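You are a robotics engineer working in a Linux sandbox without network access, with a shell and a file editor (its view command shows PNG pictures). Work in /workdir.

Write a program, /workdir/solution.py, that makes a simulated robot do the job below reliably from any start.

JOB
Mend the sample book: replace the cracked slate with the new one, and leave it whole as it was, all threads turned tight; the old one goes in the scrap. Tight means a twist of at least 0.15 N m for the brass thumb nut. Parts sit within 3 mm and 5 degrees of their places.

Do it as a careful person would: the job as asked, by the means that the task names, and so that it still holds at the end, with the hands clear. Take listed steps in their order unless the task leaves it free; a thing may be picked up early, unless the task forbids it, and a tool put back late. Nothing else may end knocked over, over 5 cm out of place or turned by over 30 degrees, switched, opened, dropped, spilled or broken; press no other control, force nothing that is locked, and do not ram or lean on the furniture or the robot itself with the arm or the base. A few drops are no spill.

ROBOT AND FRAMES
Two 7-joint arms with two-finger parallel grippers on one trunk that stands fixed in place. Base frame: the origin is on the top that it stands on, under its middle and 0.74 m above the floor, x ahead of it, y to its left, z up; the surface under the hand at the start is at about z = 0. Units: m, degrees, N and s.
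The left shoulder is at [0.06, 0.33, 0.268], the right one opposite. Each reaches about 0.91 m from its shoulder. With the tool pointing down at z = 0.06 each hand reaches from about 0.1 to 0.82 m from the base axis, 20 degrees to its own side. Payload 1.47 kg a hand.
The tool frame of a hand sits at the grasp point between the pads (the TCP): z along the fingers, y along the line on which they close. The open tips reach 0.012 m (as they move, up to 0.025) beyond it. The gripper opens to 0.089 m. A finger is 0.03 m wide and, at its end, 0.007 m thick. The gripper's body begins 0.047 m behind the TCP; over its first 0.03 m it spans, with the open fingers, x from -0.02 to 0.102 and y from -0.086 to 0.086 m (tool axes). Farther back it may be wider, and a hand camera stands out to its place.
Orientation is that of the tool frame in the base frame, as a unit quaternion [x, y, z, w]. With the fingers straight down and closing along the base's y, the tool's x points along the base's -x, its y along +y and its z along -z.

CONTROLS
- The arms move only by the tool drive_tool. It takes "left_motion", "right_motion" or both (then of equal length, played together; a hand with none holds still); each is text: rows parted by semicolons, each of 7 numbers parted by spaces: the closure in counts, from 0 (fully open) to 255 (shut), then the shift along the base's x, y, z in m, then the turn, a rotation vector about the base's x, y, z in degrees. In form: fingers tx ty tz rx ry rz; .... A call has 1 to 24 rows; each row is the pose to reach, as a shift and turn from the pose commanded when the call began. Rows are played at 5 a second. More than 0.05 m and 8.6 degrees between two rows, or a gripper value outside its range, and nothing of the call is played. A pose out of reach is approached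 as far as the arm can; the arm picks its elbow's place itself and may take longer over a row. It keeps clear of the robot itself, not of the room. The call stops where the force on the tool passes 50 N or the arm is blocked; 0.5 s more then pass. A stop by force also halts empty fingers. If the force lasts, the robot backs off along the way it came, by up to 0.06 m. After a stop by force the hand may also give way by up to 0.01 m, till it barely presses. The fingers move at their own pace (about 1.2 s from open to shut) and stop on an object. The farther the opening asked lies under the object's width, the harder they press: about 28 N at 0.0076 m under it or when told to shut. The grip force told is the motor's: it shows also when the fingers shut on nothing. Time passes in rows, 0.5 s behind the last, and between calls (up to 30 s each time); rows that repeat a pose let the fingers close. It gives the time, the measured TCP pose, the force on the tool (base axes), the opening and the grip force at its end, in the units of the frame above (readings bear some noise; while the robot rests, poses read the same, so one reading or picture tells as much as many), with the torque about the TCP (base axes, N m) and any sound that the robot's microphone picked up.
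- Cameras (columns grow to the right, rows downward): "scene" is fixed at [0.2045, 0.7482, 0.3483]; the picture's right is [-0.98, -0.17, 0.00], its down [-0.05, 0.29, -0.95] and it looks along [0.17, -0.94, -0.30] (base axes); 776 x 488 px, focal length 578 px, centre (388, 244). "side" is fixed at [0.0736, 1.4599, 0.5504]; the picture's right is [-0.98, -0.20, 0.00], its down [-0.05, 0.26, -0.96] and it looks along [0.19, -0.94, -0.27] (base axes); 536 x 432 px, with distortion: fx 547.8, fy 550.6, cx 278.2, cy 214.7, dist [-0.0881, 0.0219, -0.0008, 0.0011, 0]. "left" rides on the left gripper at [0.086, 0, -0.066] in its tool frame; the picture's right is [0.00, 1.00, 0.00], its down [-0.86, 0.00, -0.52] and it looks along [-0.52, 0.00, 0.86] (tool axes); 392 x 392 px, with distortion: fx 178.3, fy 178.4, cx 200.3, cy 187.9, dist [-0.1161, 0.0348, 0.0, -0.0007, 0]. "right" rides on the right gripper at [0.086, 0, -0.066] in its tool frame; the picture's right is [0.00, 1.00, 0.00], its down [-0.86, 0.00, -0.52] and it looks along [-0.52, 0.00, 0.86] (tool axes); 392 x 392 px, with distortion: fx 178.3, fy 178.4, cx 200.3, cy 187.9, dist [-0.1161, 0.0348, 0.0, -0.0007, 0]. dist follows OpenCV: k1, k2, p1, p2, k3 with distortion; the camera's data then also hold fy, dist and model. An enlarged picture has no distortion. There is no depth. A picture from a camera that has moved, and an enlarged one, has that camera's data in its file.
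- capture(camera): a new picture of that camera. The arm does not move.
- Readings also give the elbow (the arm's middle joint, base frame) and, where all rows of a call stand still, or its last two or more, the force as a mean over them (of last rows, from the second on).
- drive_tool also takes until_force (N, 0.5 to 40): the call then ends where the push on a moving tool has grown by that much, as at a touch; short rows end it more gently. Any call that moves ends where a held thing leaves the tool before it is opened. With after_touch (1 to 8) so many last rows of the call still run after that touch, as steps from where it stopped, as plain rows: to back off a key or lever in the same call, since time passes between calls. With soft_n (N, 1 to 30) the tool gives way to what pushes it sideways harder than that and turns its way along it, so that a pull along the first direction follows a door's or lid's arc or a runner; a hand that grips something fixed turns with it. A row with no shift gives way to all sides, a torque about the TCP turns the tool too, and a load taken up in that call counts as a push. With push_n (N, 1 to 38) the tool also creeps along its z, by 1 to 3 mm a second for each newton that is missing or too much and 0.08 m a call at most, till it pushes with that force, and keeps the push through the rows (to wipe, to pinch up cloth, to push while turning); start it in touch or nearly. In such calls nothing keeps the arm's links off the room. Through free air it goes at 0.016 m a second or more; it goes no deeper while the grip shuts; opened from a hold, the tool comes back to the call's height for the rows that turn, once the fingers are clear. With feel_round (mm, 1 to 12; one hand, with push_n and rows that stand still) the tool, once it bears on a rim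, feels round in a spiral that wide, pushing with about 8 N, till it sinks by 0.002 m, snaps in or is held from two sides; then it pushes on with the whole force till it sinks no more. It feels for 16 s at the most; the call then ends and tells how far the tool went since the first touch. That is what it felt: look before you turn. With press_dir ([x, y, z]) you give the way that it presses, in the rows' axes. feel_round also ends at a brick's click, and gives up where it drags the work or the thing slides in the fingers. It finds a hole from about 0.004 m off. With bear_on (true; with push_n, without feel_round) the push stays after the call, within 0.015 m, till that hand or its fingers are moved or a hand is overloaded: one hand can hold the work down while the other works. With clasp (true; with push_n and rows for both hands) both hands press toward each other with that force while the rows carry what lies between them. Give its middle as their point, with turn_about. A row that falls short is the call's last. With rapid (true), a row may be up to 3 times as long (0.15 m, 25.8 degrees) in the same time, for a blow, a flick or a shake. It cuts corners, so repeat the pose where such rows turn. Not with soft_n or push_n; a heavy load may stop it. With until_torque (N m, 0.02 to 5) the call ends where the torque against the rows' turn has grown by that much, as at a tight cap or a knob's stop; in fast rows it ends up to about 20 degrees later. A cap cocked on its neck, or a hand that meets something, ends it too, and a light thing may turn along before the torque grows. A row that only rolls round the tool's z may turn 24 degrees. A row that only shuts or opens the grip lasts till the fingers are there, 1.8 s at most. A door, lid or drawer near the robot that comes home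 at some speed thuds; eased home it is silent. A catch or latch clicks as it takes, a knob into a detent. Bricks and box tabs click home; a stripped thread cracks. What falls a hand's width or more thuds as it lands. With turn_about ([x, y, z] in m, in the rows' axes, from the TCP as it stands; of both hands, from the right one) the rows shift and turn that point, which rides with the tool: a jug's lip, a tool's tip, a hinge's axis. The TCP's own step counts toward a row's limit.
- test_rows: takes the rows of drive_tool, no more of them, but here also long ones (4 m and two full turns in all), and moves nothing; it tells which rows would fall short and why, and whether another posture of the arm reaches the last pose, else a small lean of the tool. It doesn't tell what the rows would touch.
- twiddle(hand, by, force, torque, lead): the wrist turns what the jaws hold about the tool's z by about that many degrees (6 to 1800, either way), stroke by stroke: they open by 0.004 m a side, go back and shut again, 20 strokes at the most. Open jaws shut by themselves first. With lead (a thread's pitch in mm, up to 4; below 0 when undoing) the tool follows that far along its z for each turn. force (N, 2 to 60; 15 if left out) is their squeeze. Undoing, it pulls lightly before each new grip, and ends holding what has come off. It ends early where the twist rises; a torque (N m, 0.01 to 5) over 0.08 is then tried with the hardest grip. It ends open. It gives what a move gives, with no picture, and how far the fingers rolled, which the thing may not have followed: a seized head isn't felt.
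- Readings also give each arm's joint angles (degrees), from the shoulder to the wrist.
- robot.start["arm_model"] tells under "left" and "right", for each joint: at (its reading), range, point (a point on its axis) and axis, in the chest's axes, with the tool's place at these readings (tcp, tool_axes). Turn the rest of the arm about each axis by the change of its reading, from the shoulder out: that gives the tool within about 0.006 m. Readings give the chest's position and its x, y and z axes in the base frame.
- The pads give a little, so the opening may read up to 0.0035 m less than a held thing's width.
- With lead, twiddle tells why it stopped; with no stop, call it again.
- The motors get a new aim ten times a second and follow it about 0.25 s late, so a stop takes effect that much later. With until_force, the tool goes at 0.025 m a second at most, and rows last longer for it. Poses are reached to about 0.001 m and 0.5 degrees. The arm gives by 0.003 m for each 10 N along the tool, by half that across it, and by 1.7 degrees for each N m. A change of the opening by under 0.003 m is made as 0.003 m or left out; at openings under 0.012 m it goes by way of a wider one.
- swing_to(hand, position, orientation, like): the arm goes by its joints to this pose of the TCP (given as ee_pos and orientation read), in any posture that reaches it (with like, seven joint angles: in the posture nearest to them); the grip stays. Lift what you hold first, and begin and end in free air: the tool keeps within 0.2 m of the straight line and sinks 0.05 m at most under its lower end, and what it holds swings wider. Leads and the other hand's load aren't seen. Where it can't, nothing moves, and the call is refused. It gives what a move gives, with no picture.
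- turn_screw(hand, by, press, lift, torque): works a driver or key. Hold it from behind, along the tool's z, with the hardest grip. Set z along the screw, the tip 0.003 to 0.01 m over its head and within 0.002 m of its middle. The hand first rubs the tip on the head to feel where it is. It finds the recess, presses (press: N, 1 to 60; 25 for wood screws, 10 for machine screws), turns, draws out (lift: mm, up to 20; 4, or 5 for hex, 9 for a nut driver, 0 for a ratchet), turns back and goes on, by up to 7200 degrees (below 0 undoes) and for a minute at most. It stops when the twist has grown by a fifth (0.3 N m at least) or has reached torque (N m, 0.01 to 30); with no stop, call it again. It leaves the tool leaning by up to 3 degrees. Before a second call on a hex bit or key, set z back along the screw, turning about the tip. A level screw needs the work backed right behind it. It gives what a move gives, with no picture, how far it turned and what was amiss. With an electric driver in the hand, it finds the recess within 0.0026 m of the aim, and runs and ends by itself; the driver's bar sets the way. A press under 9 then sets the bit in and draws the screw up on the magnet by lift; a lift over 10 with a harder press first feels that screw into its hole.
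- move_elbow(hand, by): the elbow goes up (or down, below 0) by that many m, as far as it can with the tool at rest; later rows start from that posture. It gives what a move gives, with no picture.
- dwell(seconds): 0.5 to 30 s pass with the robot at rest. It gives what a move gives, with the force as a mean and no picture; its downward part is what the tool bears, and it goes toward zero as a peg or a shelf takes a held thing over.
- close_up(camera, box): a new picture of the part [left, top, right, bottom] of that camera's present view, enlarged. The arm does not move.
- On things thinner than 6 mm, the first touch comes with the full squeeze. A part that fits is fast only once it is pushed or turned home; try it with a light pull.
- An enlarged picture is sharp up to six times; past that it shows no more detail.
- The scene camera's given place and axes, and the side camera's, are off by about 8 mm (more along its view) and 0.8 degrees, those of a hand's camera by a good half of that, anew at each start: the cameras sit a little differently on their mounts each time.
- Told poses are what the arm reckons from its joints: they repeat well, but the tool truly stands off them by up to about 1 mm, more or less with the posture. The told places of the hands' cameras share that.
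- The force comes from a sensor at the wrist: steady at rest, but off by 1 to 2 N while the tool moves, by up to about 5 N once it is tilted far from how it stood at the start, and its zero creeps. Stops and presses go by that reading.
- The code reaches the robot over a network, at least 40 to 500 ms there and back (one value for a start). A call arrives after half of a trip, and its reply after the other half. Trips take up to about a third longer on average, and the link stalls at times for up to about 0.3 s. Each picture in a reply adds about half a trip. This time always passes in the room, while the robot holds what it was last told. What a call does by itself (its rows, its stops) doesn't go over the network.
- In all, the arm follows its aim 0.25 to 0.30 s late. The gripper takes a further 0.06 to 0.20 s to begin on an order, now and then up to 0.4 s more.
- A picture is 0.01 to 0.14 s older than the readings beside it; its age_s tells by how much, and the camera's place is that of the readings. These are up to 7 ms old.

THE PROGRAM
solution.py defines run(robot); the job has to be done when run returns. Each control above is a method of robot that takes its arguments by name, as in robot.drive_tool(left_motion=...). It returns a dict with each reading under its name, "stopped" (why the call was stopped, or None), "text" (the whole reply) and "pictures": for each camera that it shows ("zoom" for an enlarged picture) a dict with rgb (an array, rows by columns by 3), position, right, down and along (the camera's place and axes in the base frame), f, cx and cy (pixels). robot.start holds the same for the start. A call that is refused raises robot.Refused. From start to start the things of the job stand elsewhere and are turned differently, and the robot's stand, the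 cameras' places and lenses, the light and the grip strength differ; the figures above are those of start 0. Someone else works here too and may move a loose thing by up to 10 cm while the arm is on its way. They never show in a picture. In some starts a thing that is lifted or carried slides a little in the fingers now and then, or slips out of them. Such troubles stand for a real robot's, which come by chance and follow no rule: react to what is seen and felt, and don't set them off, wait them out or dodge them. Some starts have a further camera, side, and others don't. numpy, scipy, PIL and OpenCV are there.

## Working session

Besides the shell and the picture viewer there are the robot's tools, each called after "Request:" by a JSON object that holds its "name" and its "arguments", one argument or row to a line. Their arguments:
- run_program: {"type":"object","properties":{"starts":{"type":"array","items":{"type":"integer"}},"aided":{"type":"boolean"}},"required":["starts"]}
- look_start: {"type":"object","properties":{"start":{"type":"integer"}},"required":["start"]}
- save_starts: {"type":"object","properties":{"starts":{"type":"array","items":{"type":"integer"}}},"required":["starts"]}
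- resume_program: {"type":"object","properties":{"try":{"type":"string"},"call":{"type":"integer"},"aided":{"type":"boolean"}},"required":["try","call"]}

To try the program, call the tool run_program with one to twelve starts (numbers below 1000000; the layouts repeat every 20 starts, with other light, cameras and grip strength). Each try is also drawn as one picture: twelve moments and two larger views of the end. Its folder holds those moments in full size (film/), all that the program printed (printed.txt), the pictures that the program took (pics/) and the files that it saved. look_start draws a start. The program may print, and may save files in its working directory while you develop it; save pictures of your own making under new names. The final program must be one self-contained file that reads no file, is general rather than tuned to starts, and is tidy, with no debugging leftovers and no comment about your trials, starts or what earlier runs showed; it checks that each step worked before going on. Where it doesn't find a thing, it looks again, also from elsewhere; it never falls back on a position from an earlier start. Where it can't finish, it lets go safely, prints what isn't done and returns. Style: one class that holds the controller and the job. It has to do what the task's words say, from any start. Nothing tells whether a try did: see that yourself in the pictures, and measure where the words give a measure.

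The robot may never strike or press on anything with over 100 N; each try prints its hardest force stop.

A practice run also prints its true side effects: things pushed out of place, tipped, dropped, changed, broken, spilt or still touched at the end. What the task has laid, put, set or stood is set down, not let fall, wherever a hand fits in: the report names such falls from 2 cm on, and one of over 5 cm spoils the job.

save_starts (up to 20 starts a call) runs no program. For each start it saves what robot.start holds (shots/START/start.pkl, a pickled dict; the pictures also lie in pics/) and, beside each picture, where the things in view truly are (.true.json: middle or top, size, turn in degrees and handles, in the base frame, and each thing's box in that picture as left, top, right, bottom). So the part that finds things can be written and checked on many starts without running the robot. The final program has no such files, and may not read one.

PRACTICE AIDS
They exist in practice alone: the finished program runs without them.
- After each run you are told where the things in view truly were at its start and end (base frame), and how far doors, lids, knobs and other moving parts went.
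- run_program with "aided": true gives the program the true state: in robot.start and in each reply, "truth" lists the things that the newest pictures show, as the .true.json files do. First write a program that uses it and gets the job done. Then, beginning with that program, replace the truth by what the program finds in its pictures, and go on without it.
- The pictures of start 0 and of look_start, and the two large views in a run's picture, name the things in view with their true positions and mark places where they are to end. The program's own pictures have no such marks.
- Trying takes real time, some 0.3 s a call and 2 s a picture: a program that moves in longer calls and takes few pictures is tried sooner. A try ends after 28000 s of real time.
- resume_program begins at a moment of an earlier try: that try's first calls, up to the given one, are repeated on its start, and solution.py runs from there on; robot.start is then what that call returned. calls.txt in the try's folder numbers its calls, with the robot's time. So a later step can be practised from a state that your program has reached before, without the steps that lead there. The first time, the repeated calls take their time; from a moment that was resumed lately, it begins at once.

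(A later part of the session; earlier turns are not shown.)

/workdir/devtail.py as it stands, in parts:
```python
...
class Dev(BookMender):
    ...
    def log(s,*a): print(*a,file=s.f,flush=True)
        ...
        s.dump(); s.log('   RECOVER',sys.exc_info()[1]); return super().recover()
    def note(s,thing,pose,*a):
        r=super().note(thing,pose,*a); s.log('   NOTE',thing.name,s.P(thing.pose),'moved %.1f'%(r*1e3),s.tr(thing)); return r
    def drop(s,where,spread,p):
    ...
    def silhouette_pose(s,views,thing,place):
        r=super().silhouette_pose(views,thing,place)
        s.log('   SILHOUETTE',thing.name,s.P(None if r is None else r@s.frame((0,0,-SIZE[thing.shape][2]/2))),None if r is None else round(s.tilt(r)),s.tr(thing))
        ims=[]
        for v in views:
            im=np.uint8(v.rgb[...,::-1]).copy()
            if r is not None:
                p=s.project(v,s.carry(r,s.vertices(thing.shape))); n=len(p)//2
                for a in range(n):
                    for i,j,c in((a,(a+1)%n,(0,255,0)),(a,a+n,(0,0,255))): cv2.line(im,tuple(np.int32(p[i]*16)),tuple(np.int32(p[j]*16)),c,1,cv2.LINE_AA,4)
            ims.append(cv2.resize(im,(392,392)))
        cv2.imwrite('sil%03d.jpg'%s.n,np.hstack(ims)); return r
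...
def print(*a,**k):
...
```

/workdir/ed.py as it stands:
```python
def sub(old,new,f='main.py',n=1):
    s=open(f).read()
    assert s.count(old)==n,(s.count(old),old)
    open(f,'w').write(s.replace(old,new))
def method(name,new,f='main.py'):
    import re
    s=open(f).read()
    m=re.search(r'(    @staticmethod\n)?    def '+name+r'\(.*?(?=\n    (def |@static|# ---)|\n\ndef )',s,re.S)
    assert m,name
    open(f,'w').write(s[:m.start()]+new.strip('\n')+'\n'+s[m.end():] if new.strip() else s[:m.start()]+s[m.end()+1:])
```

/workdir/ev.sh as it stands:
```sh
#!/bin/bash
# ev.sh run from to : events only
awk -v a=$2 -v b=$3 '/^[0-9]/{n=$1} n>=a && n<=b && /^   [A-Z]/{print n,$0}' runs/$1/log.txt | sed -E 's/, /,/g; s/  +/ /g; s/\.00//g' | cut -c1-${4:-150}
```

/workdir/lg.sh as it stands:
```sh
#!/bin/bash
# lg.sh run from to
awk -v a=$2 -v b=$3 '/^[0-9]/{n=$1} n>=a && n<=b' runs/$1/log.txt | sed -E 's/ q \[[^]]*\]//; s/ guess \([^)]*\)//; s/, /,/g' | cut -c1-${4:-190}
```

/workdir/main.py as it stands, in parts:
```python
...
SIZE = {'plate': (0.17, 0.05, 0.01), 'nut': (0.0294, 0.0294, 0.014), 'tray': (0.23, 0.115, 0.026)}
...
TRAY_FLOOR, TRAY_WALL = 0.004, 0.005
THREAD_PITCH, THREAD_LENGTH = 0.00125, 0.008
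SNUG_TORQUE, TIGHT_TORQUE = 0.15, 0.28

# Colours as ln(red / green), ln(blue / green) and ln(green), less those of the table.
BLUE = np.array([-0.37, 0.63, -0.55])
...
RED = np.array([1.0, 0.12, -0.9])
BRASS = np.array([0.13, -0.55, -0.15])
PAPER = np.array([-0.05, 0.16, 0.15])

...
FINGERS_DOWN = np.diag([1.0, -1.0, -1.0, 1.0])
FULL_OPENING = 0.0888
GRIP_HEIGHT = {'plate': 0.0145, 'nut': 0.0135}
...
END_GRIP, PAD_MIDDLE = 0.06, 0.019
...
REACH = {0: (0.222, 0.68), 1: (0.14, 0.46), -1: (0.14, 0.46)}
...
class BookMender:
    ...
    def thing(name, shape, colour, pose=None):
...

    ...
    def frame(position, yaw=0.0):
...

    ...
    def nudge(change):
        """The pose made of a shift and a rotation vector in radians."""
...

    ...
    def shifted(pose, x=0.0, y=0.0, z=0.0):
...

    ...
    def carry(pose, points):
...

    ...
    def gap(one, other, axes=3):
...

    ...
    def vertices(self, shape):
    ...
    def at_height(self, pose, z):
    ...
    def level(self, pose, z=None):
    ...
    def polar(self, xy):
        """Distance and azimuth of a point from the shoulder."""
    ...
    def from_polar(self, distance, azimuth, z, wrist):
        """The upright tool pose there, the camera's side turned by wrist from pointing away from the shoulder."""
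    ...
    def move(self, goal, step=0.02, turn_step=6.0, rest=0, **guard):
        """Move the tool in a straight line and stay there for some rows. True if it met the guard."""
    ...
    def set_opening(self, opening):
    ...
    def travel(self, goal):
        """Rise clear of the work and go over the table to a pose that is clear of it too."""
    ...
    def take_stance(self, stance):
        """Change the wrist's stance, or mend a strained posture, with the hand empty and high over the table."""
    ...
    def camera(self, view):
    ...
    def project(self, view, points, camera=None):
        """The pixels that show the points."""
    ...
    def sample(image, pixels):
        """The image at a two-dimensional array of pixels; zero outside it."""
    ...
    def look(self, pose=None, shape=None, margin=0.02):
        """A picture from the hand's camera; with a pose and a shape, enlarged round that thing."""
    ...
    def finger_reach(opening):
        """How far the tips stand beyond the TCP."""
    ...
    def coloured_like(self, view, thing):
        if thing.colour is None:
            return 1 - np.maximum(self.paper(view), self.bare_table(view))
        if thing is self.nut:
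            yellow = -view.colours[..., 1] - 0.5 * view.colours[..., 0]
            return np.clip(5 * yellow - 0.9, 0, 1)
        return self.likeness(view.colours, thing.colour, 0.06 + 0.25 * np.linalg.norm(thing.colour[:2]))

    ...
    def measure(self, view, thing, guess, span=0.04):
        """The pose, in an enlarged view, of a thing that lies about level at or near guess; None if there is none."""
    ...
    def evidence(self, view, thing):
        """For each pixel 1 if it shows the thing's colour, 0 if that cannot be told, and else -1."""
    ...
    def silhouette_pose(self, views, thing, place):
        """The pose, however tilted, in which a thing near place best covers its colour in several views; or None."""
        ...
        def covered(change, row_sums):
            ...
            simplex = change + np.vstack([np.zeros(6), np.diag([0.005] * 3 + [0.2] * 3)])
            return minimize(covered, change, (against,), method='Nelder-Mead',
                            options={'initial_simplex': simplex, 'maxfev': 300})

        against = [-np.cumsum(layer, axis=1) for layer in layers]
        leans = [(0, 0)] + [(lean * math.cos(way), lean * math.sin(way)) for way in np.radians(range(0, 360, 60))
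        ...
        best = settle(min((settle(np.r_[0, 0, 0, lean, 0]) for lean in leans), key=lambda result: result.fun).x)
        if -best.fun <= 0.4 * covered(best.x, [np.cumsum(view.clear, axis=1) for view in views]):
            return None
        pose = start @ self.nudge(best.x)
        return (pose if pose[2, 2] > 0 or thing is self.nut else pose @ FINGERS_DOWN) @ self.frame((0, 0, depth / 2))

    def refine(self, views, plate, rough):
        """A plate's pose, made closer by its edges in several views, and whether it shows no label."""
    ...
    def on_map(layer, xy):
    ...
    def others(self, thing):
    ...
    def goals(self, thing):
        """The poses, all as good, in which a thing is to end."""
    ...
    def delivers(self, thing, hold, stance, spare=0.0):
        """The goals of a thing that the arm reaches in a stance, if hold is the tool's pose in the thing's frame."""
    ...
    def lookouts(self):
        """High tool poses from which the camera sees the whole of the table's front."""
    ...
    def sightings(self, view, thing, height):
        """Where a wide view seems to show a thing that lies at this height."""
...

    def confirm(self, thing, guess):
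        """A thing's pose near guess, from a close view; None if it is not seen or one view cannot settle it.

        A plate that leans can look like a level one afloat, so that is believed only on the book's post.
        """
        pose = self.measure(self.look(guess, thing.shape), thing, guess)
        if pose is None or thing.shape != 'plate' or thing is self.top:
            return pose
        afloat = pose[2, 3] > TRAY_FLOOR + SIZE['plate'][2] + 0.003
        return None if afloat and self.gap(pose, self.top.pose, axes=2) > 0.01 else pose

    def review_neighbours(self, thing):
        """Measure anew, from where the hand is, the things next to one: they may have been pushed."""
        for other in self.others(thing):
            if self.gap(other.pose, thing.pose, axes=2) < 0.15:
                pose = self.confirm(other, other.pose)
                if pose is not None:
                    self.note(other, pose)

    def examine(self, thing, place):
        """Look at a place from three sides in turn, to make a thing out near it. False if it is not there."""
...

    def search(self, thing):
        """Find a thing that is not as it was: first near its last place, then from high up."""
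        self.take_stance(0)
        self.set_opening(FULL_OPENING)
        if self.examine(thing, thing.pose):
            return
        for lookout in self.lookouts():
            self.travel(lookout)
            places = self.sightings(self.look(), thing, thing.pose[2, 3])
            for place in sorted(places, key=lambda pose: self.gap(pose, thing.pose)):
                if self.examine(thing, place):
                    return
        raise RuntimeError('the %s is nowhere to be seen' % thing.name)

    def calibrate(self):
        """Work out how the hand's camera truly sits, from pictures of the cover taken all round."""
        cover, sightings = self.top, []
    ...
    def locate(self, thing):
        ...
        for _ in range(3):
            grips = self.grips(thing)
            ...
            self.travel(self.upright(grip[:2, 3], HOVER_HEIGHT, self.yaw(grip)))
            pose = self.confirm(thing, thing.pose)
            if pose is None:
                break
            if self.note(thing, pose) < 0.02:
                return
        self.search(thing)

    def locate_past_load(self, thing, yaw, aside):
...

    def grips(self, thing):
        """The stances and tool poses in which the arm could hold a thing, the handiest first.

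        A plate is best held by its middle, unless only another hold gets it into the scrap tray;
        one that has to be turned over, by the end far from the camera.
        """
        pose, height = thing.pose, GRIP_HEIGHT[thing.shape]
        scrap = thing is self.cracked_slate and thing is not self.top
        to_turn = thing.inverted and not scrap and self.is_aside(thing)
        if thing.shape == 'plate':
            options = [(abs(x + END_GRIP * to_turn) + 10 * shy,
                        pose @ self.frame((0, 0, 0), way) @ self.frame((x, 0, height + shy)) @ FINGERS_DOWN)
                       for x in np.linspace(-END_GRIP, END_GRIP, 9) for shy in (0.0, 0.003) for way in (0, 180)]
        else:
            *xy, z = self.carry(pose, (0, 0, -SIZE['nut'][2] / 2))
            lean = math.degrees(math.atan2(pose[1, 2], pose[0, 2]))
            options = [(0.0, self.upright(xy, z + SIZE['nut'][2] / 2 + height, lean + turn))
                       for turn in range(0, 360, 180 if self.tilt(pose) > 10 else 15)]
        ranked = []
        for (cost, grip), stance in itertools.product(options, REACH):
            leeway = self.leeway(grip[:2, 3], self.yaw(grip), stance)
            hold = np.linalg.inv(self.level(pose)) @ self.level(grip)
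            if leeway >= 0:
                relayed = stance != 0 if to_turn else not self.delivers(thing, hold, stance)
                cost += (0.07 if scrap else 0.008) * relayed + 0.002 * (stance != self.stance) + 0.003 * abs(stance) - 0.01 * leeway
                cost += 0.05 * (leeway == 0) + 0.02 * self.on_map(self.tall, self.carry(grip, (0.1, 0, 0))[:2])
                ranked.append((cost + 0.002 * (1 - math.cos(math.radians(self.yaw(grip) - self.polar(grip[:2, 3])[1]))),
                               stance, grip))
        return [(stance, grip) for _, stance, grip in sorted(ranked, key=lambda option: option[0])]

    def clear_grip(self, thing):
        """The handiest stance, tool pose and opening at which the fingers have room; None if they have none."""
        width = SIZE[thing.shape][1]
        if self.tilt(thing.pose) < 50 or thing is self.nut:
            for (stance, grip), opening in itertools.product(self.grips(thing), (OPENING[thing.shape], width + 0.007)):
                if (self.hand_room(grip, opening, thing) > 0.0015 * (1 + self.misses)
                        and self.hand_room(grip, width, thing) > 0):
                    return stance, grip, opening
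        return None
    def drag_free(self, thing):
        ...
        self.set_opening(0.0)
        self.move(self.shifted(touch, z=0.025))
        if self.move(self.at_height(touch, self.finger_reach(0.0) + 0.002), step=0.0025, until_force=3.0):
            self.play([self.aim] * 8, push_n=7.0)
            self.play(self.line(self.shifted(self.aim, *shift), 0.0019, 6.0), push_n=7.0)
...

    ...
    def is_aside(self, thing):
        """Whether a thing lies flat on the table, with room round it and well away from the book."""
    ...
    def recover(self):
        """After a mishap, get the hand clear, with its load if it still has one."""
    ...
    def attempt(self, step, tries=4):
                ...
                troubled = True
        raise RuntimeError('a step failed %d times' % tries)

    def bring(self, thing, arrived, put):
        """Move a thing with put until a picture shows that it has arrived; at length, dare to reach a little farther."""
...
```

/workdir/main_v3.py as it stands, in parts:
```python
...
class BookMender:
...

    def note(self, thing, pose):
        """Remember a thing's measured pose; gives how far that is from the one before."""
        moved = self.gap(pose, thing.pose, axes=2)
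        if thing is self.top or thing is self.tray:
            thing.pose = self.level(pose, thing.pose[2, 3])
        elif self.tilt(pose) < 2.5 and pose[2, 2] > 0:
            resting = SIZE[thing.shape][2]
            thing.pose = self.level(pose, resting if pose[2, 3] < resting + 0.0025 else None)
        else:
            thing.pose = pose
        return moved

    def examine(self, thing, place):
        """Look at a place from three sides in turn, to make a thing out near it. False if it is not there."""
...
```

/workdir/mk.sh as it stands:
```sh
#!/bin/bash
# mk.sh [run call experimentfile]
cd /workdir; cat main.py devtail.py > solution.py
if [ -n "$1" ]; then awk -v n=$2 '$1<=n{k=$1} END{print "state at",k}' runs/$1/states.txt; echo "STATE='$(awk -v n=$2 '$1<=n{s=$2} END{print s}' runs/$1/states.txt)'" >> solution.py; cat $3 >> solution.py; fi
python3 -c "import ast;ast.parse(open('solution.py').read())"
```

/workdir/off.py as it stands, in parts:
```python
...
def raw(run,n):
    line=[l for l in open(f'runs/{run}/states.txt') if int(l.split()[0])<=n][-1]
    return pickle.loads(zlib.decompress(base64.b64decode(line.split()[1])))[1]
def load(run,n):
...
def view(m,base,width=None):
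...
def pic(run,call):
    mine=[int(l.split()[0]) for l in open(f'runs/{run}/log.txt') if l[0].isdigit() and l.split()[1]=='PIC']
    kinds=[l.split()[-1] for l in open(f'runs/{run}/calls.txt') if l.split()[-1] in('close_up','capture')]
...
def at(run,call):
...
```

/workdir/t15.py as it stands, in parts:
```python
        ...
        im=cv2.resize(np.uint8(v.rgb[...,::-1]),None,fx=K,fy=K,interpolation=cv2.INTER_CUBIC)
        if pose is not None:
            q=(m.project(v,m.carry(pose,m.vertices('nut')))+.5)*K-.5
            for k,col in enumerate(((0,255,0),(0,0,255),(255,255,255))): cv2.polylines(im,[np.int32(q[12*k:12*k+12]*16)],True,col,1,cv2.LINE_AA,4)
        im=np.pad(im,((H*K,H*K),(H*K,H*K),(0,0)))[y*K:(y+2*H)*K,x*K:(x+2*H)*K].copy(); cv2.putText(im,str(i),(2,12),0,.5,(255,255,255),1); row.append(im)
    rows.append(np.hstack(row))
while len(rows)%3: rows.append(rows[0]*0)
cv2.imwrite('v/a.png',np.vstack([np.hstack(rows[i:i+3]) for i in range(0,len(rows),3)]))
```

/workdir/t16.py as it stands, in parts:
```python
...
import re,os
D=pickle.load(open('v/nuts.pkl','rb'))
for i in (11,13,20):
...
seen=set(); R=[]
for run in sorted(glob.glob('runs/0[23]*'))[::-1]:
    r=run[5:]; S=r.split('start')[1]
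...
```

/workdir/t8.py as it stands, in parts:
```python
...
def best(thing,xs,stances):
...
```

```bash
cd /workdir && cat > t17.py <<'E'
from off import *
import re,os
D=pickle.load(open('v/nuts.pkl','rb'))
r,p,c,yaw,tilt,m,vs,ins=D[20]
row=[]
for v in vs:
    x,y=np.int32(m.project(v,np.array(c,float))); H=40; e=m.evidence(v,m.nut)
    print(m.project(v,np.array(c,float)))
    row.append(cv2.resize(np.uint8(np.dstack([(e+1)*127]*3))[y-H:y+H,x-H:x+H],(196,196)))
ims=row
seen=set()
for run in sorted(glob.glob('runs/0[23]*'))[::-1]:
    r=run[5:]; S=r.split('start')[1]
    if S in seen or not os.path.exists(run+'/states.txt'): continue
    L=open(run+'/log.txt').read().split('\n')
    if not L[0].startswith('1 '): continue
    seen.add(S); k=0
    for l in L:
        if l[:1].isdigit(): n=int(l.split()[0])
        mm=re.match(r'   NOTE (thumb nut) \((\S+) (\S+) (14.0) y(\S+)',l)
        if mm and k<2:
            k+=1
            try: m,v=at(r,n)
            except Exception as e: continue
            pose=m.frame(np.array([float(mm[k]) for k in (2,3,4)])/1e3,float(mm[5]))
            C=np.median(m.sample(v.colours,m.project(v,m.carry(pose,[m.vertices('nut')[:12]*.7])))[0],0)
            if -C[1]-.5*C[0]<.4:
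                im=cv2.resize(np.uint8(v.rgb[...,::-1]),(196,196)); cv2.putText(im,f'{r} {n}',(2,12),0,.4,(0,0,255),1); ims.append(im); print(r,n,C.round(2),np.median(m.sample(v.rgb,m.project(v,m.carry(pose,[m.vertices('nut')[:12]*.7])))[0],0))
while len(ims)%7: ims.append(ims[0]*0)
cv2.imwrite('v/a.png',np.vstack([np.hstack(ims[i:i+7]) for i in range(0,len(ims),7)]))
E
python3 t17.py
```

```text
[201.5282 255.8638]
[215.4105 262.0306]
[187.8561 257.3407]
035_start58 174 [-0.03 -0.29  0.64] [236.0938 216.7378 128.6284]
035_start58 375 [-0.05 -0.26  0.6 ] [236.6875 222.4863 136.0059]
035_start35 123 [-0.02 -0.37  0.49] [254.6284 248.8755 140.8745]
031_start38 169 [-0.02 -0.37  0.51] [255.     240.4761 124.1948]
031_start27 111 [-0.07 -0.33  0.33] [254.5435 253.125  142.0645]
024_start18 169 [-0.02 -0.31  0.61] [240.3984 224.3984 128.522 ]
022_start2 111 [-0.01 -0.33  0.52] [235.3057 228.0273 136.5508]
022_start2 282 [-0.06 -0.24  0.56] [241.0947 245.6621 162.5312]
```

View /workdir/v/a.png

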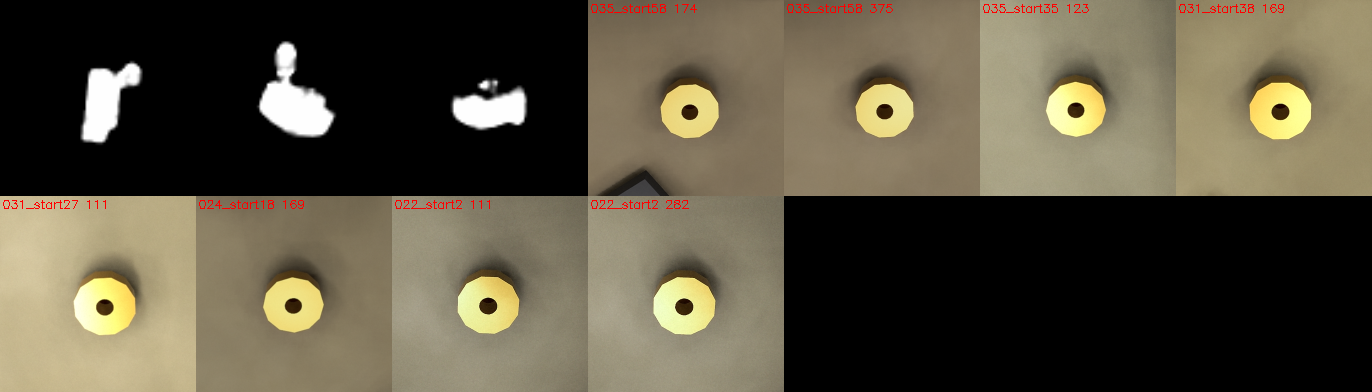

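```bash
cd /workdir && for r in runs/0[23]*; do if grep -q mended $r/printed.txt && grep -q nowhere $r/printed.txt; then echo $r $(grep nowhere $r/printed.txt | sort | uniq -c); fi; done; cat > e.py <<'E'
from ed import *
sub("""            yellow = -view.colours[..., 1] - 0.5 * view.colours[..., 0]
            return np.clip(5 * yellow - 0.9, 0, 1)
""","""            red, blue, light = cv2.split(view.colours)
            return np.clip(5 * (0.25 * np.maximum(light, 0) - blue - 0.5 * red) - 0.9, 0, 1)
""")
sub("""BRASS = np.array([0.13, -0.55, -0.15])
""","""BRASS = np.array([0.16, -0.61, -0.1])
""")
sub("""        if -best.fun <= 0.4 * covered(best.x, [np.cumsum(view.clear, axis=1) for view in views]):
            return None
        pose = start @ self.nudge(best.x)
        return (pose if pose[2, 2] > 0 or thing is self.nut else pose @ FINGERS_DOWN) @ self.frame((0, 0, depth / 2))
""","""        area = covered(best.x, [np.cumsum(view.clear, axis=1) for view in views])
        if -best.fun <= (0.2 if thing is self.nut else 0.4) * area:
            return None
        pose = start @ self.nudge(best.x)
        if pose[2, 2] < 0 and (thing is not self.nut or self.tilt(pose) < ASKEW):
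            pose = pose @ FINGERS_DOWN
        return pose @ self.frame((0, 0, depth / 2))
""")
sub("""SNUG_TORQUE, TIGHT_TORQUE = 0.15, 0.28
""","""SNUG_TORQUE, TIGHT_TORQUE = 0.15, 0.28
ASKEW = 15.0
""")
method('note','''
    def note(self, thing, pose):
        """Remember a thing's measured pose; gives how far that is from the one before."""
        moved = self.gap(pose, thing.pose, axes=2)
        if thing is self.top or thing is self.tray:
            thing.pose = self.level(pose, thing.pose[2, 3])
        elif self.tilt(pose) < (ASKEW if thing is self.nut else 2.5):
            resting = SIZE[thing.shape][2]
            thing.pose = self.level(pose, resting if pose[2, 3] < resting + 0.0025 else None)
        else:
            thing.pose = pose
        return moved
''')
method('confirm','''
    def confirm(self, thing, guess):
        """Measure a thing near guess in a close view. False if it is not seen or one view cannot settle it.

        A thing that leans can look like a level one afloat, so that is believed only on the book's post.
        """
        pose = self.measure(self.look(guess, thing.shape), thing, guess)
        if pose is None:
            return False
        if thing is not self.top and thing is not self.tray:
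            seat, play = (self.goals(thing)[0], 0.005) if thing is self.nut else (self.top.pose, 0.01)
            if pose[2, 3] > TRAY_FLOOR + SIZE[thing.shape][2] + 0.003 and self.gap(pose, seat, axes=2) > play:
                return False
        self.note(thing, pose)
        thing.inverted = thing.inverted and thing is self.nut
        return True
''')
sub("""                pose = self.confirm(other, other.pose)
                if pose is not None:
                    self.note(other, pose)
""","""                self.confirm(other, other.pose)
""")
sub("""            if pose is not None:
                pose = self.confirm(thing, pose)
            if pose is not None:
                self.note(thing, pose)
                return True
        pose = None if thing is self.top or thing is self.tray else self.silhouette_pose(views, thing, place)
        if pose is not None:
            self.note(thing, *((pose,) if thing is self.nut else self.refine(views, thing, pose)))
        return pose is not None
""","""            if pose is not None and self.confirm(thing, pose):
                return True
        pose = None if thing is self.top or thing is self.tray else self.silhouette_pose(views, thing, place)
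        if pose is None:
            return False
        if thing is not self.nut:
            pose, thing.inverted = self.refine(views, thing, pose)
        self.note(thing, pose)
        return True
""")
method('search','''
    def search(self, thing):
        """Find a thing that is not as it was: near its last place, then from high up, then beside the others."""
        self.take_stance(0)
        self.set_opening(FULL_OPENING)
        if self.examine(thing, thing.pose):
            return
        for lookout in self.lookouts():
            self.travel(lookout)
            places = self.sightings(self.look(), thing, thing.pose[2, 3])
            if any(self.examine(thing, place) for place in sorted(places, key=lambda pose: self.gap(pose, thing.pose))):
                return
        places = [self.at_height(other.pose, thing.pose[2, 3]) for other in self.others(thing)]
        if not any(self.examine(thing, place) for place in places + [thing.pose]):
            raise LookupError('the %s is nowhere to be seen' % thing.name)
''')
sub("""            pose = self.confirm(thing, thing.pose)
            if pose is None:
                break
            if self.note(thing, pose) < 0.02:
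                return
        self.search(thing)
""","""            before = thing.pose
            if not self.confirm(thing, before):
                break
            if self.gap(thing.pose, before, axes=2) < 0.02:
                return
        self.search(thing)
""")
method('grips','''
    def grips(self, thing):
        """The stances and tool poses in which the arm could hold a thing, the handiest first.

        A plate is best held by its middle, unless only another hold gets it into the scrap tray;
        one that has to be turned over, by the end far from the camera. A nut that is askew is held
        across its rim, best with its top face toward the camera.
        """
        pose, height = thing.pose, GRIP_HEIGHT[thing.shape]
        scrap = thing is self.cracked_slate and thing is not self.top
        to_turn = self.needs_turning(thing) and not scrap and (thing is self.nut or self.is_aside(thing))
        if thing is self.nut:
            middle, askew = self.carry(pose, (0, 0, -SIZE['nut'][2] / 2)), self.tilt(pose) > ASKEW
            facing = math.degrees(math.atan2(pose[1, 2], pose[0, 2]))
            options = [(abs(x) + 10 * shy + 0.05 * (askew and turn > 0),
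                        self.frame(middle, facing + turn) @ self.frame((x, 0, SIZE['nut'][2] / 2 + height + shy)))
                       for x in ((0.0, -0.013, 0.013) if askew else (0.0,)) for shy in (0.0, 0.003)
                       for turn in range(0, 360, 180 if askew else 15)]
        else:
            options = [(abs(x + END_GRIP * to_turn) + 10 * shy,
                        pose @ self.frame((0, 0, 0), way) @ self.frame((x, 0, height + shy)))
                       for x in np.linspace(-END_GRIP, END_GRIP, 9) for shy in (0.0, 0.003) for way in (0, 180)]
        ranked = []
        for (cost, over), stance in itertools.product(options, REACH):
            grip = over @ FINGERS_DOWN
            leeway = self.leeway(grip[:2, 3], self.yaw(grip), stance)
            if leeway >= 0:
                hold = np.linalg.inv(self.level(pose)) @ self.level(grip)
                relayed = stance != 0 if to_turn else not self.delivers(thing, hold, stance)
                wrist = math.radians(self.yaw(grip) - self.polar(grip[:2, 3])[1])
                cost += (0.07 if scrap else 0.008) * relayed + 0.002 * (stance != self.stance) + 0.003 * abs(stance)
                cost += 0.002 * (1 - math.cos(wrist)) - 0.01 * leeway + 0.05 * (leeway == 0)
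                ranked.append((cost + 0.02 * self.on_map(self.tall, self.carry(grip, (0.1, 0, 0))[:2]), stance, grip))
        return [(stance, grip) for _, stance, grip in sorted(ranked, key=lambda option: option[0])]

    def needs_turning(self, thing):
        return thing.inverted or (thing is self.nut and self.tilt(thing.pose) > ASKEW)
''')
sub("""        self.move(self.shifted(touch, z=0.025))
        if self.move(self.at_height(touch, self.finger_reach(0.0) + 0.002), step=0.0025, until_force=3.0):
""","""        if (not self.move(self.shifted(touch, z=0.02), step=0.005, until_force=5.0)
                and self.move(self.at_height(touch, self.finger_reach(0.0) + 0.002), step=0.0025, until_force=3.0)):
""")
sub("""        raise RuntimeError('a step failed %d times' % tries)""","""        raise TimeoutError('a step failed %d times' % tries)""")
E
python3 e.py && python3 t15.py | tail -4; grep -n "def \|^[A-Z]" kin.py | head -20; ./ev.sh 037_start48 835 850; cat x1.py
```

```text
18 037_start51 [0.109, -0.19, 0.014] 90.0 err [-0.4  1.1  1.3] tilt 90 dir -133 yaw -43.0 0.7s
19 037_start51 [0.109, -0.19, 0.014] 90.0 err [-1.  -0.3  0. ] tilt 89 dir -133 yaw -43.0 0.8s
20 037_start52 [0.251, -0.097, 0.08] 90.0 err [0.1 0.5 2. ] tilt 78 dir -60 yaw -134.0 0.8s
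21 037_start52 [0.251, -0.097, 0.08] 90.0 err [0.9 0.6 3. ] tilt 76 dir -63 yaw -134.0 0.8s
7:def rod(a,t):
9:AX=[np.array(a)/np.linalg.norm(a) for a in m['axis']]; PT=np.array(m['point'])
10:def fk(q):
15:def down(yaw,pitch=0.0):
19:def ik(p,R,q0,w=1e-5):
20:    def f(q):
839 NOTE thumb nut (370.5 -87.9 14.0 y0 t0,0) moved 33.2 truth [0.37,-0.088,07] 75.0 180
841 NOTE thumb nut (370.6 -87.7 14.0 y0 t0,0) moved 0.3 truth [0.37,-0.088,07] 75.0 180
841 GRIP thumb nut (0,'(0.0 0.0 13.5 y45 t0,0)',0.044)
841 GRIP thumb nut (0,'(0.0 0.0 13.5 y45 t0,0)',0.044)
849 NOTE cover (343.9 -162.5 66.0 y-44.22 t-0,0) moved 0.5 truth [0.344,-0.162,0.061] -44.0 0
def experiment(d):
    d.bring(d.cracked_slate,d.is_scrapped,d.scrap_plate); print('scrapped')
```

```bash
cd /workdir && python3 - <<'E'
from ed import *
sub("""    def note(s,thing,pose,*a):
        r=super().note(thing,pose,*a)""","""    def note(s,thing,pose):
        r=super().note(thing,pose)""",f='devtail.py')
sub("""n=len(p)//2
""","""n=min(len(p)//2,12)
""",f='devtail.py')
E
cat > x1.py <<'E'
def experiment(d):
    d.travel(d.from_polar(0.4,-30,0.25,0))
    for wrist in (-90,-60,-30,0,30,60,90):
        o=[]
        for dist in (0.3,0.36,0.42,0.48,0.54,0.6):
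            up=d.from_polar(dist,-30,0.115,wrist); p=up@d.nudge(np.radians([0,0,0,0,78,0])); low=d.at_height(p,0.018)
            rows=['255 %.4f %.4f %.4f %.2f %.2f %.2f'%(*(q[:3,3]-d.aim[:3,3]),*d.turn(d.aim,q)) for q in (up,up@d.nudge(np.radians([0,0,0,0,39,0])),p,low)]
            r=d.robot.test_rows(right_motion=';'.join(rows)); t=r['text']
            if wrist==0 and dist in(0.3,0.6): print(t[:400])
            o.append('%.2f:%s'%(dist,'ok' if 'short' not in t or 'no row' in t.lower() else 'X'))
            d.log(wrist,dist,t[:300])
        print(wrist,*o)
E
./mk.sh 037_start48 849 x1.py
```

```text
state at 848
```

Request:
{"name": "resume_program", "arguments": {
  "try": "037_start48",
  "call": 847,
  "aided": true
}}

```text
start 48: the program ran to its end; ended at 1556 s after 1 calls; force stops 2, the hardest at 50 N; side effects: none; picture: runs/043_start48/film.png
truly, at the start (base frame, m): sample book back middle [0.343, -0.161, 0.039], turned -45.0 degrees; cork sample middle [0.343, -0.161, 0.021], turned -45.0 degrees; brick sample middle [0.343, -0.161, 0.031], turned -45.0 degrees; new slate middle [0.205, -0.405, 0.005], turned 64.0 degrees; oak sample middle [0.343, -0.161, 0.051], turned -45.0 degrees; sample book cover middle [0.343, -0.161, 0.061], turned -45.0 degrees; brass thumb nut middle [0.301, -0.119, 0.073], turned -45.0 degrees; cracked slate middle [0.343, -0.161, 0.041], turned -45.0 degrees; scrap top [0.285, 0.159, 0.004], turned -56.0 degrees; sample book leaflet middle [0.563, -0.257, 0.133], turned -90.0 degrees; scrap tray middle [0.285, 0.159, 0.013], turned -56.0 degrees
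truly, at the end (base frame, m): sample book back middle [0.344, -0.162, 0.039], turned -44.0 degrees; cork sample middle [0.344, -0.162, 0.021], turned -44.0 degrees; brick sample middle [0.344, -0.162, 0.031], turned -44.0 degrees; new slate middle [0.205, -0.405, 0.005], turned 64.0 degrees; oak sample middle [0.464, 0.027, 0.005], turned 21.0 degrees; sample book cover middle [0.267, -0.275, 0.005], turned -45.0 degrees; brass thumb nut middle [0.131, 0.07, 0.007], turned 25.0 degrees; cracked slate middle [0.297, 0.015, 0.018], turned -116.0 degrees; scrap top [0.28, 0.006, 0.012], turned -128.0 degrees; scrap tray middle [0.279, 0.007, 0.021], turned -128.0 degrees; sample book leaflet middle [0.565, -0.258, 0.133], turned -90.0 degrees
Traceback (most recent call last):
  File "solution.py", line 1659, in run
    try: experiment(d) if STATE else d.run()
         ~~~~~~~~~~^^^
  File "solution.py", line 1664, in experiment
    d.travel(d.from_polar(0.4,-30,0.25,0))
    ~~~~~~~~^^^^^^^^^^^^^^^^^^^^^^^^^^^^^^
  File "solution.py", line 280, in travel
    self.rise(min(HOVER_HEIGHT, goal[2, 3]))
    ~~~~~~~~~^^^^^^^^^^^^^^^^^^^^^^^^^^^^^^^
  File "solution.py", line 262, in rise
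    self.move(self.at_height(self.aim, height), step=0.03)
    ~~~~~~~~~^^^^^^^^^^^^^^^^^^^^^^^^^^^^^^^^^^^^^^^^^^^^^
  File "solution.py", line 252, in move
    return self.play(self.line(goal, step, turn_step) + [goal] * rest, guard or None)
           ~~~~~~~~~^^^^^^^^^^^^^^^^^^^^^^^^^^^^^^^^^^^^^^^^^^^^^^^^^^^^^^^^^^^^^^^^^
  File "solution.py", line 219, in play
    self.check_hold()
    ~~~~~~~~~~~~~~~^^
  File "solution.py", line 237, in check_hold
    raise RuntimeError('the %s left the fingers' % lost.name)
RuntimeError: the thumb nut left the fingers
calls 849 time 1556.0
```

```bash
cd /workdir; ./lg.sh 037_start48 108 114 110; ./mk.sh 037_start48 113 x1.py; sed -n 111,114p runs/037_start48/calls.txt
```

```text
108 197s set_opening<close_on (300.4 -120.5 101.3 y-34.44 t0.07,0.22) F [0.6,1.0,0.5] M [0.02,-0.05,0.0] w29.9
109 198s unscrew<pick (300.4 -120.8 102.5 y-24.37 t0.07,0.34) F [1.5,2.5,0.5] M [0.09,-0.04,0.0] w29.9 
110 201s unscrew<pick (300.2 -120.9 102.4 y115.48 t0.18,0.29) F [0.4,0.7,-0.4] M [0.01,-0.01,-0.01] w29.9 
111 203s unscrew<pick (300.0 -120.9 111.0 y115.48 t0.18,0.29) F [-0.1,-0.4,-0.5] M [0.05,0.0,0.0] w29.9 
112 204s lift<lift (300.2 -120.9 117.6 y115.48 t0.18,0.29) F [0.0,-0.1,-0.4] M [0.01,0.0,-0.01] w29.9 
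113 205s drop<lift (293.6 -102.7 117.3 y115.48 t0.12,0.19) F [-0.1,-0.5,0.0] M [0.07,0.0,0.0] w29.9 
   DROP thumb nut lift [-6. 18.]
114 207s drop<lift (293.4 -102.8 117.1 y115.48 t0.22,0.13) F [0.0,-0.4,0.2] M [0.09,0.01,0.0] w43.9 
   RECOVER None
state at 113
111 203.2 s drive_tool
112 204.3 s drive_tool
113 205.2 s drive_tool
114 206.9 s drive_tool
```

Request:
{"name": "resume_program", "arguments": {
  "try": "037_start48",
  "call": 113,
  "aided": true
}}

```text
start 48: the program ran to its end; ended at 208 s after 2 calls; force stops 0; side effects: none; picture: runs/044_start48/film.png
truly, at the start (base frame, m): sample book back middle [0.343, -0.161, 0.039], turned -45.0 degrees; cork sample middle [0.343, -0.161, 0.021], turned -45.0 degrees; brick sample middle [0.343, -0.161, 0.031], turned -45.0 degrees; new slate middle [0.205, -0.405, 0.005], turned 64.0 degrees; oak sample middle [0.343, -0.161, 0.051], turned -45.0 degrees; sample book cover middle [0.343, -0.161, 0.061], turned -45.0 degrees; brass thumb nut middle [0.301, -0.119, 0.073], turned -45.0 degrees; cracked slate middle [0.343, -0.161, 0.041], turned -45.0 degrees; scrap top [0.285, 0.159, 0.004], turned -56.0 degrees; sample book leaflet middle [0.563, -0.257, 0.133], turned -90.0 degrees; scrap tray middle [0.285, 0.159, 0.013], turned -56.0 degrees
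truly, at the end (base frame, m): sample book back middle [0.344, -0.162, 0.039], turned -44.0 degrees; cork sample middle [0.344, -0.162, 0.021], turned -44.0 degrees; brick sample middle [0.344, -0.162, 0.031], turned -44.0 degrees; new slate middle [0.205, -0.405, 0.005], turned 64.0 degrees; oak sample middle [0.344, -0.162, 0.051], turned -44.0 degrees; sample book cover middle [0.344, -0.162, 0.061], turned -44.0 degrees; brass thumb nut middle [0.301, -0.151, 0.073], turned -174.0 degrees; cracked slate middle [0.344, -0.162, 0.041], turned -44.0 degrees; scrap top [0.285, 0.159, 0.004], turned -56.0 degrees; sample book leaflet middle [0.563, -0.257, 0.133], turned -90.0 degrees; scrap tray middle [0.285, 0.159, 0.013], turned -56.0 degrees
Traceback (most recent call last):
  File "solution.py", line 1659, in run
    try: experiment(d) if STATE else d.run()
         ~~~~~~~~~~^^^
  File "solution.py", line 1664, in experiment
    d.travel(d.from_polar(0.4,-30,0.25,0))
    ~~~~~~~~^^^^^^^^^^^^^^^^^^^^^^^^^^^^^^
  File "solution.py", line 302, in travel
    self.play(poses[1:] + [goal])
    ~~~~~~~~~^^^^^^^^^^^^^^^^^^^^
  File "solution.py", line 219, in play
    self.check_hold()
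    ~~~~~~~~~~~~~~~^^
  File "solution.py", line 237, in check_hold
    raise RuntimeError('the %s left the fingers' % lost.name)
RuntimeError: the thumb nut left the fingers
calls 115 time 207.9
```

```bash
cd /workdir && cat > x1.py <<'E'
def experiment(d):
    try: d.travel(d.from_polar(0.4,-30,0.25,0))
    except RuntimeError as e: print(e); d.recover()
    for wrist in (-90,-60,-30,0,30,60,90):
        o=[]
        for dist in (0.3,0.36,0.42,0.48,0.54,0.6):
            up=d.from_polar(dist,-30,0.115,wrist); p=up@d.nudge(np.radians([0,0,0,0,78,0])); low=d.at_height(p,0.018)
            mid=d.from_polar(0.4,-10,0.14,wrist/2)
            rows=['255 %.4f %.4f %.4f %.2f %.2f %.2f'%(*(q[:3,3]-d.aim[:3,3]),*d.turn(d.aim,q)) for q in (mid,up,up@d.nudge(np.radians([0,0,0,0,39,0])),p,low)]
            try: t=d.robot.test_rows(right_motion=';'.join(rows))['text']
            except d.robot.Refused as e: t='refused %s'%e
            d.log('   T',wrist,dist,t[:300].replace('\n',' '))
    d.bring(d.nut,d.is_aside,d.lay_aside)
E
./mk.sh 037_start48 113 x1.py
```

```text
state at 113
```

Request:
{"name": "resume_program", "arguments": {
  "try": "037_start48",
  "call": 113,
  "aided": true
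}}

```text
start 48: the program ran to its end; ended at 261 s after 73 calls; force stops 0; side effects: none; picture: runs/045_start48/film.png
truly, at the start (base frame, m): sample book back middle [0.343, -0.161, 0.039], turned -45.0 degrees; cork sample middle [0.343, -0.161, 0.021], turned -45.0 degrees; brick sample middle [0.343, -0.161, 0.031], turned -45.0 degrees; new slate middle [0.205, -0.405, 0.005], turned 64.0 degrees; oak sample middle [0.343, -0.161, 0.051], turned -45.0 degrees; sample book cover middle [0.343, -0.161, 0.061], turned -45.0 degrees; brass thumb nut middle [0.301, -0.119, 0.073], turned -45.0 degrees; cracked slate middle [0.343, -0.161, 0.041], turned -45.0 degrees; scrap top [0.285, 0.159, 0.004], turned -56.0 degrees; sample book leaflet middle [0.563, -0.257, 0.133], turned -90.0 degrees; scrap tray middle [0.285, 0.159, 0.013], turned -56.0 degrees
truly, at the end (base frame, m): sample book back middle [0.344, -0.162, 0.039], turned -44.0 degrees; cork sample middle [0.344, -0.162, 0.021], turned -44.0 degrees; brick sample middle [0.344, -0.162, 0.031], turned -44.0 degrees; new slate middle [0.205, -0.405, 0.005], turned 64.0 degrees; oak sample middle [0.344, -0.162, 0.051], turned -44.0 degrees; sample book cover middle [0.344, -0.162, 0.061], turned -44.0 degrees; brass thumb nut middle [0.391, 0.011, 0.007], turned -168.0 degrees; cracked slate middle [0.344, -0.162, 0.041], turned -44.0 degrees; scrap top [0.285, 0.159, 0.004], turned -56.0 degrees; scrap tray middle [0.285, 0.159, 0.013], turned -56.0 degrees; sample book leaflet middle [0.563, -0.257, 0.133], turned -90.0 degrees
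the thumb nut left the fingers
calls 144 time 261.0
```

```bash
cd /workdir; grep "^   T" runs/045_start48/log.txt | cut -c5-170; ./ev.sh 045_start48 0 999 | grep -v " T "
```

```text
 -90 0.3 right hand would fall short: row 2, 3, 4 (row 2: joint 2, 7 at its end (1 is at the shoulder); short by 0.017 m and 31.0 degrees; another posture of the arm 
 -90 0.36 right hand would fall short: row 2, 3, 4, 5 (row 2: joint 2, 7 at its end (1 is at the shoulder); short by 0.018 m and 34.0 degrees; another posture of the 
 -90 0.42 right hand would fall short: row 2, 3, 4, 5 (row 2: joint 7 at its end (1 is at the shoulder); short by 0.019 m and 39.0 degrees; another posture of the arm
 -90 0.48 right hand would fall short: row 2, 3, 4, 5 (row 2: joint 7 at its end (1 is at the shoulder); short by 0.025 m and 42.0 degrees; another posture of the arm
 -90 0.54 right hand would fall short: row 2, 3, 4, 5 (row 2: joint 7 at its end (1 is at the shoulder); short by 0.034 m and 46.0 degrees; another posture of the arm
 -90 0.6 right hand would fall short: row 2, 3, 4, 5 (row 2: joint 7 at its end (1 is at the shoulder); short by 0.045 m and 51.0 degrees; another posture of the arm 
 -60 0.3 every row is in reach
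 -60 0.36 every row is in reach
 -60 0.42 every row is in reach
 -60 0.48 every row is in reach
 -60 0.54 every row is in reach
 -60 0.6 every row is in reach
 -30 0.3 right hand would fall short: row 4, 5 (row 4: the arm would meet the robot's body; short by 0.0 m and 20.0 degrees; another posture of the arm reaches the la
 -30 0.36 every row is in reach
 -30 0.42 every row is in reach
 -30 0.48 every row is in reach
 -30 0.54 every row is in reach
 -30 0.6 every row is in reach
 0 0.3 right hand would fall short: row 4, 5 (row 4: the arm would meet the robot's body; short by 0.0 m and 37.0 degrees; no clear posture reaches the last pose from
 0 0.36 right hand would fall short: row 4, 5 (row 4: joint 5 at its end (1 is at the shoulder); short by 0.0 m and 15.0 degrees; no clear posture reaches the last po
 0 0.42 right hand would fall short: row 4 (row 4: joint 6 at its end (1 is at the shoulder); short by 0.0 m and 6.0 degrees; another posture of the arm reaches the l
 0 0.48 every row is in reach
 0 0.54 every row is in reach
 0 0.6 every row is in reach
 30 0.3 every row is in reach
 30 0.36 every row is in reach
 30 0.42 every row is in reach
 30 0.48 every row is in reach
 30 0.54 every row is in reach
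 30 0.6 every row is in reach
 60 0.3 every row is in reach
 60 0.36 every row is in reach
 60 0.42 every row is in reach
 60 0.48 every row is in reach
 60 0.54 every row is in reach
 60 0.6 every row is in reach
 90 0.3 every row is in reach
 90 0.36 every row is in reach
 90 0.42 every row is in reach
 90 0.48 every row is in reach
 90 0.54 every row is in reach
 90 0.6 every row is in reach
115 RECOVER the thumb nut left the fingers
129 SILHOUETTE thumb nut (300.1 -151.2 76.3 y-38.54 t-13.07,29.59) 34 truth [0.301,-0.151,0.073] -174.0 0
129 NOTE thumb nut (298.8 -154.9 82.1 y-38.54 t-13.07,29.59) moved 31.2 truth [0.301,-0.151,0.073] -174.0 0
129 GRIP thumb nut (0,'(-4.7 10.6 9.9 y113.84 t-32.35,0)',0.044)
129 GRIP thumb nut (0,'(-4.7 10.6 9.9 y113.84 t-32.35,0)',0.044)
136 SPOT thumb nut (390.0 10.0 14.0 y-29.87 t-0,0)
144 NOTE thumb nut (389.8 10.1 14.0 y-29.87 t-0,0) moved 3.3 truth [0.391,0.011,07] -168.0 0
```

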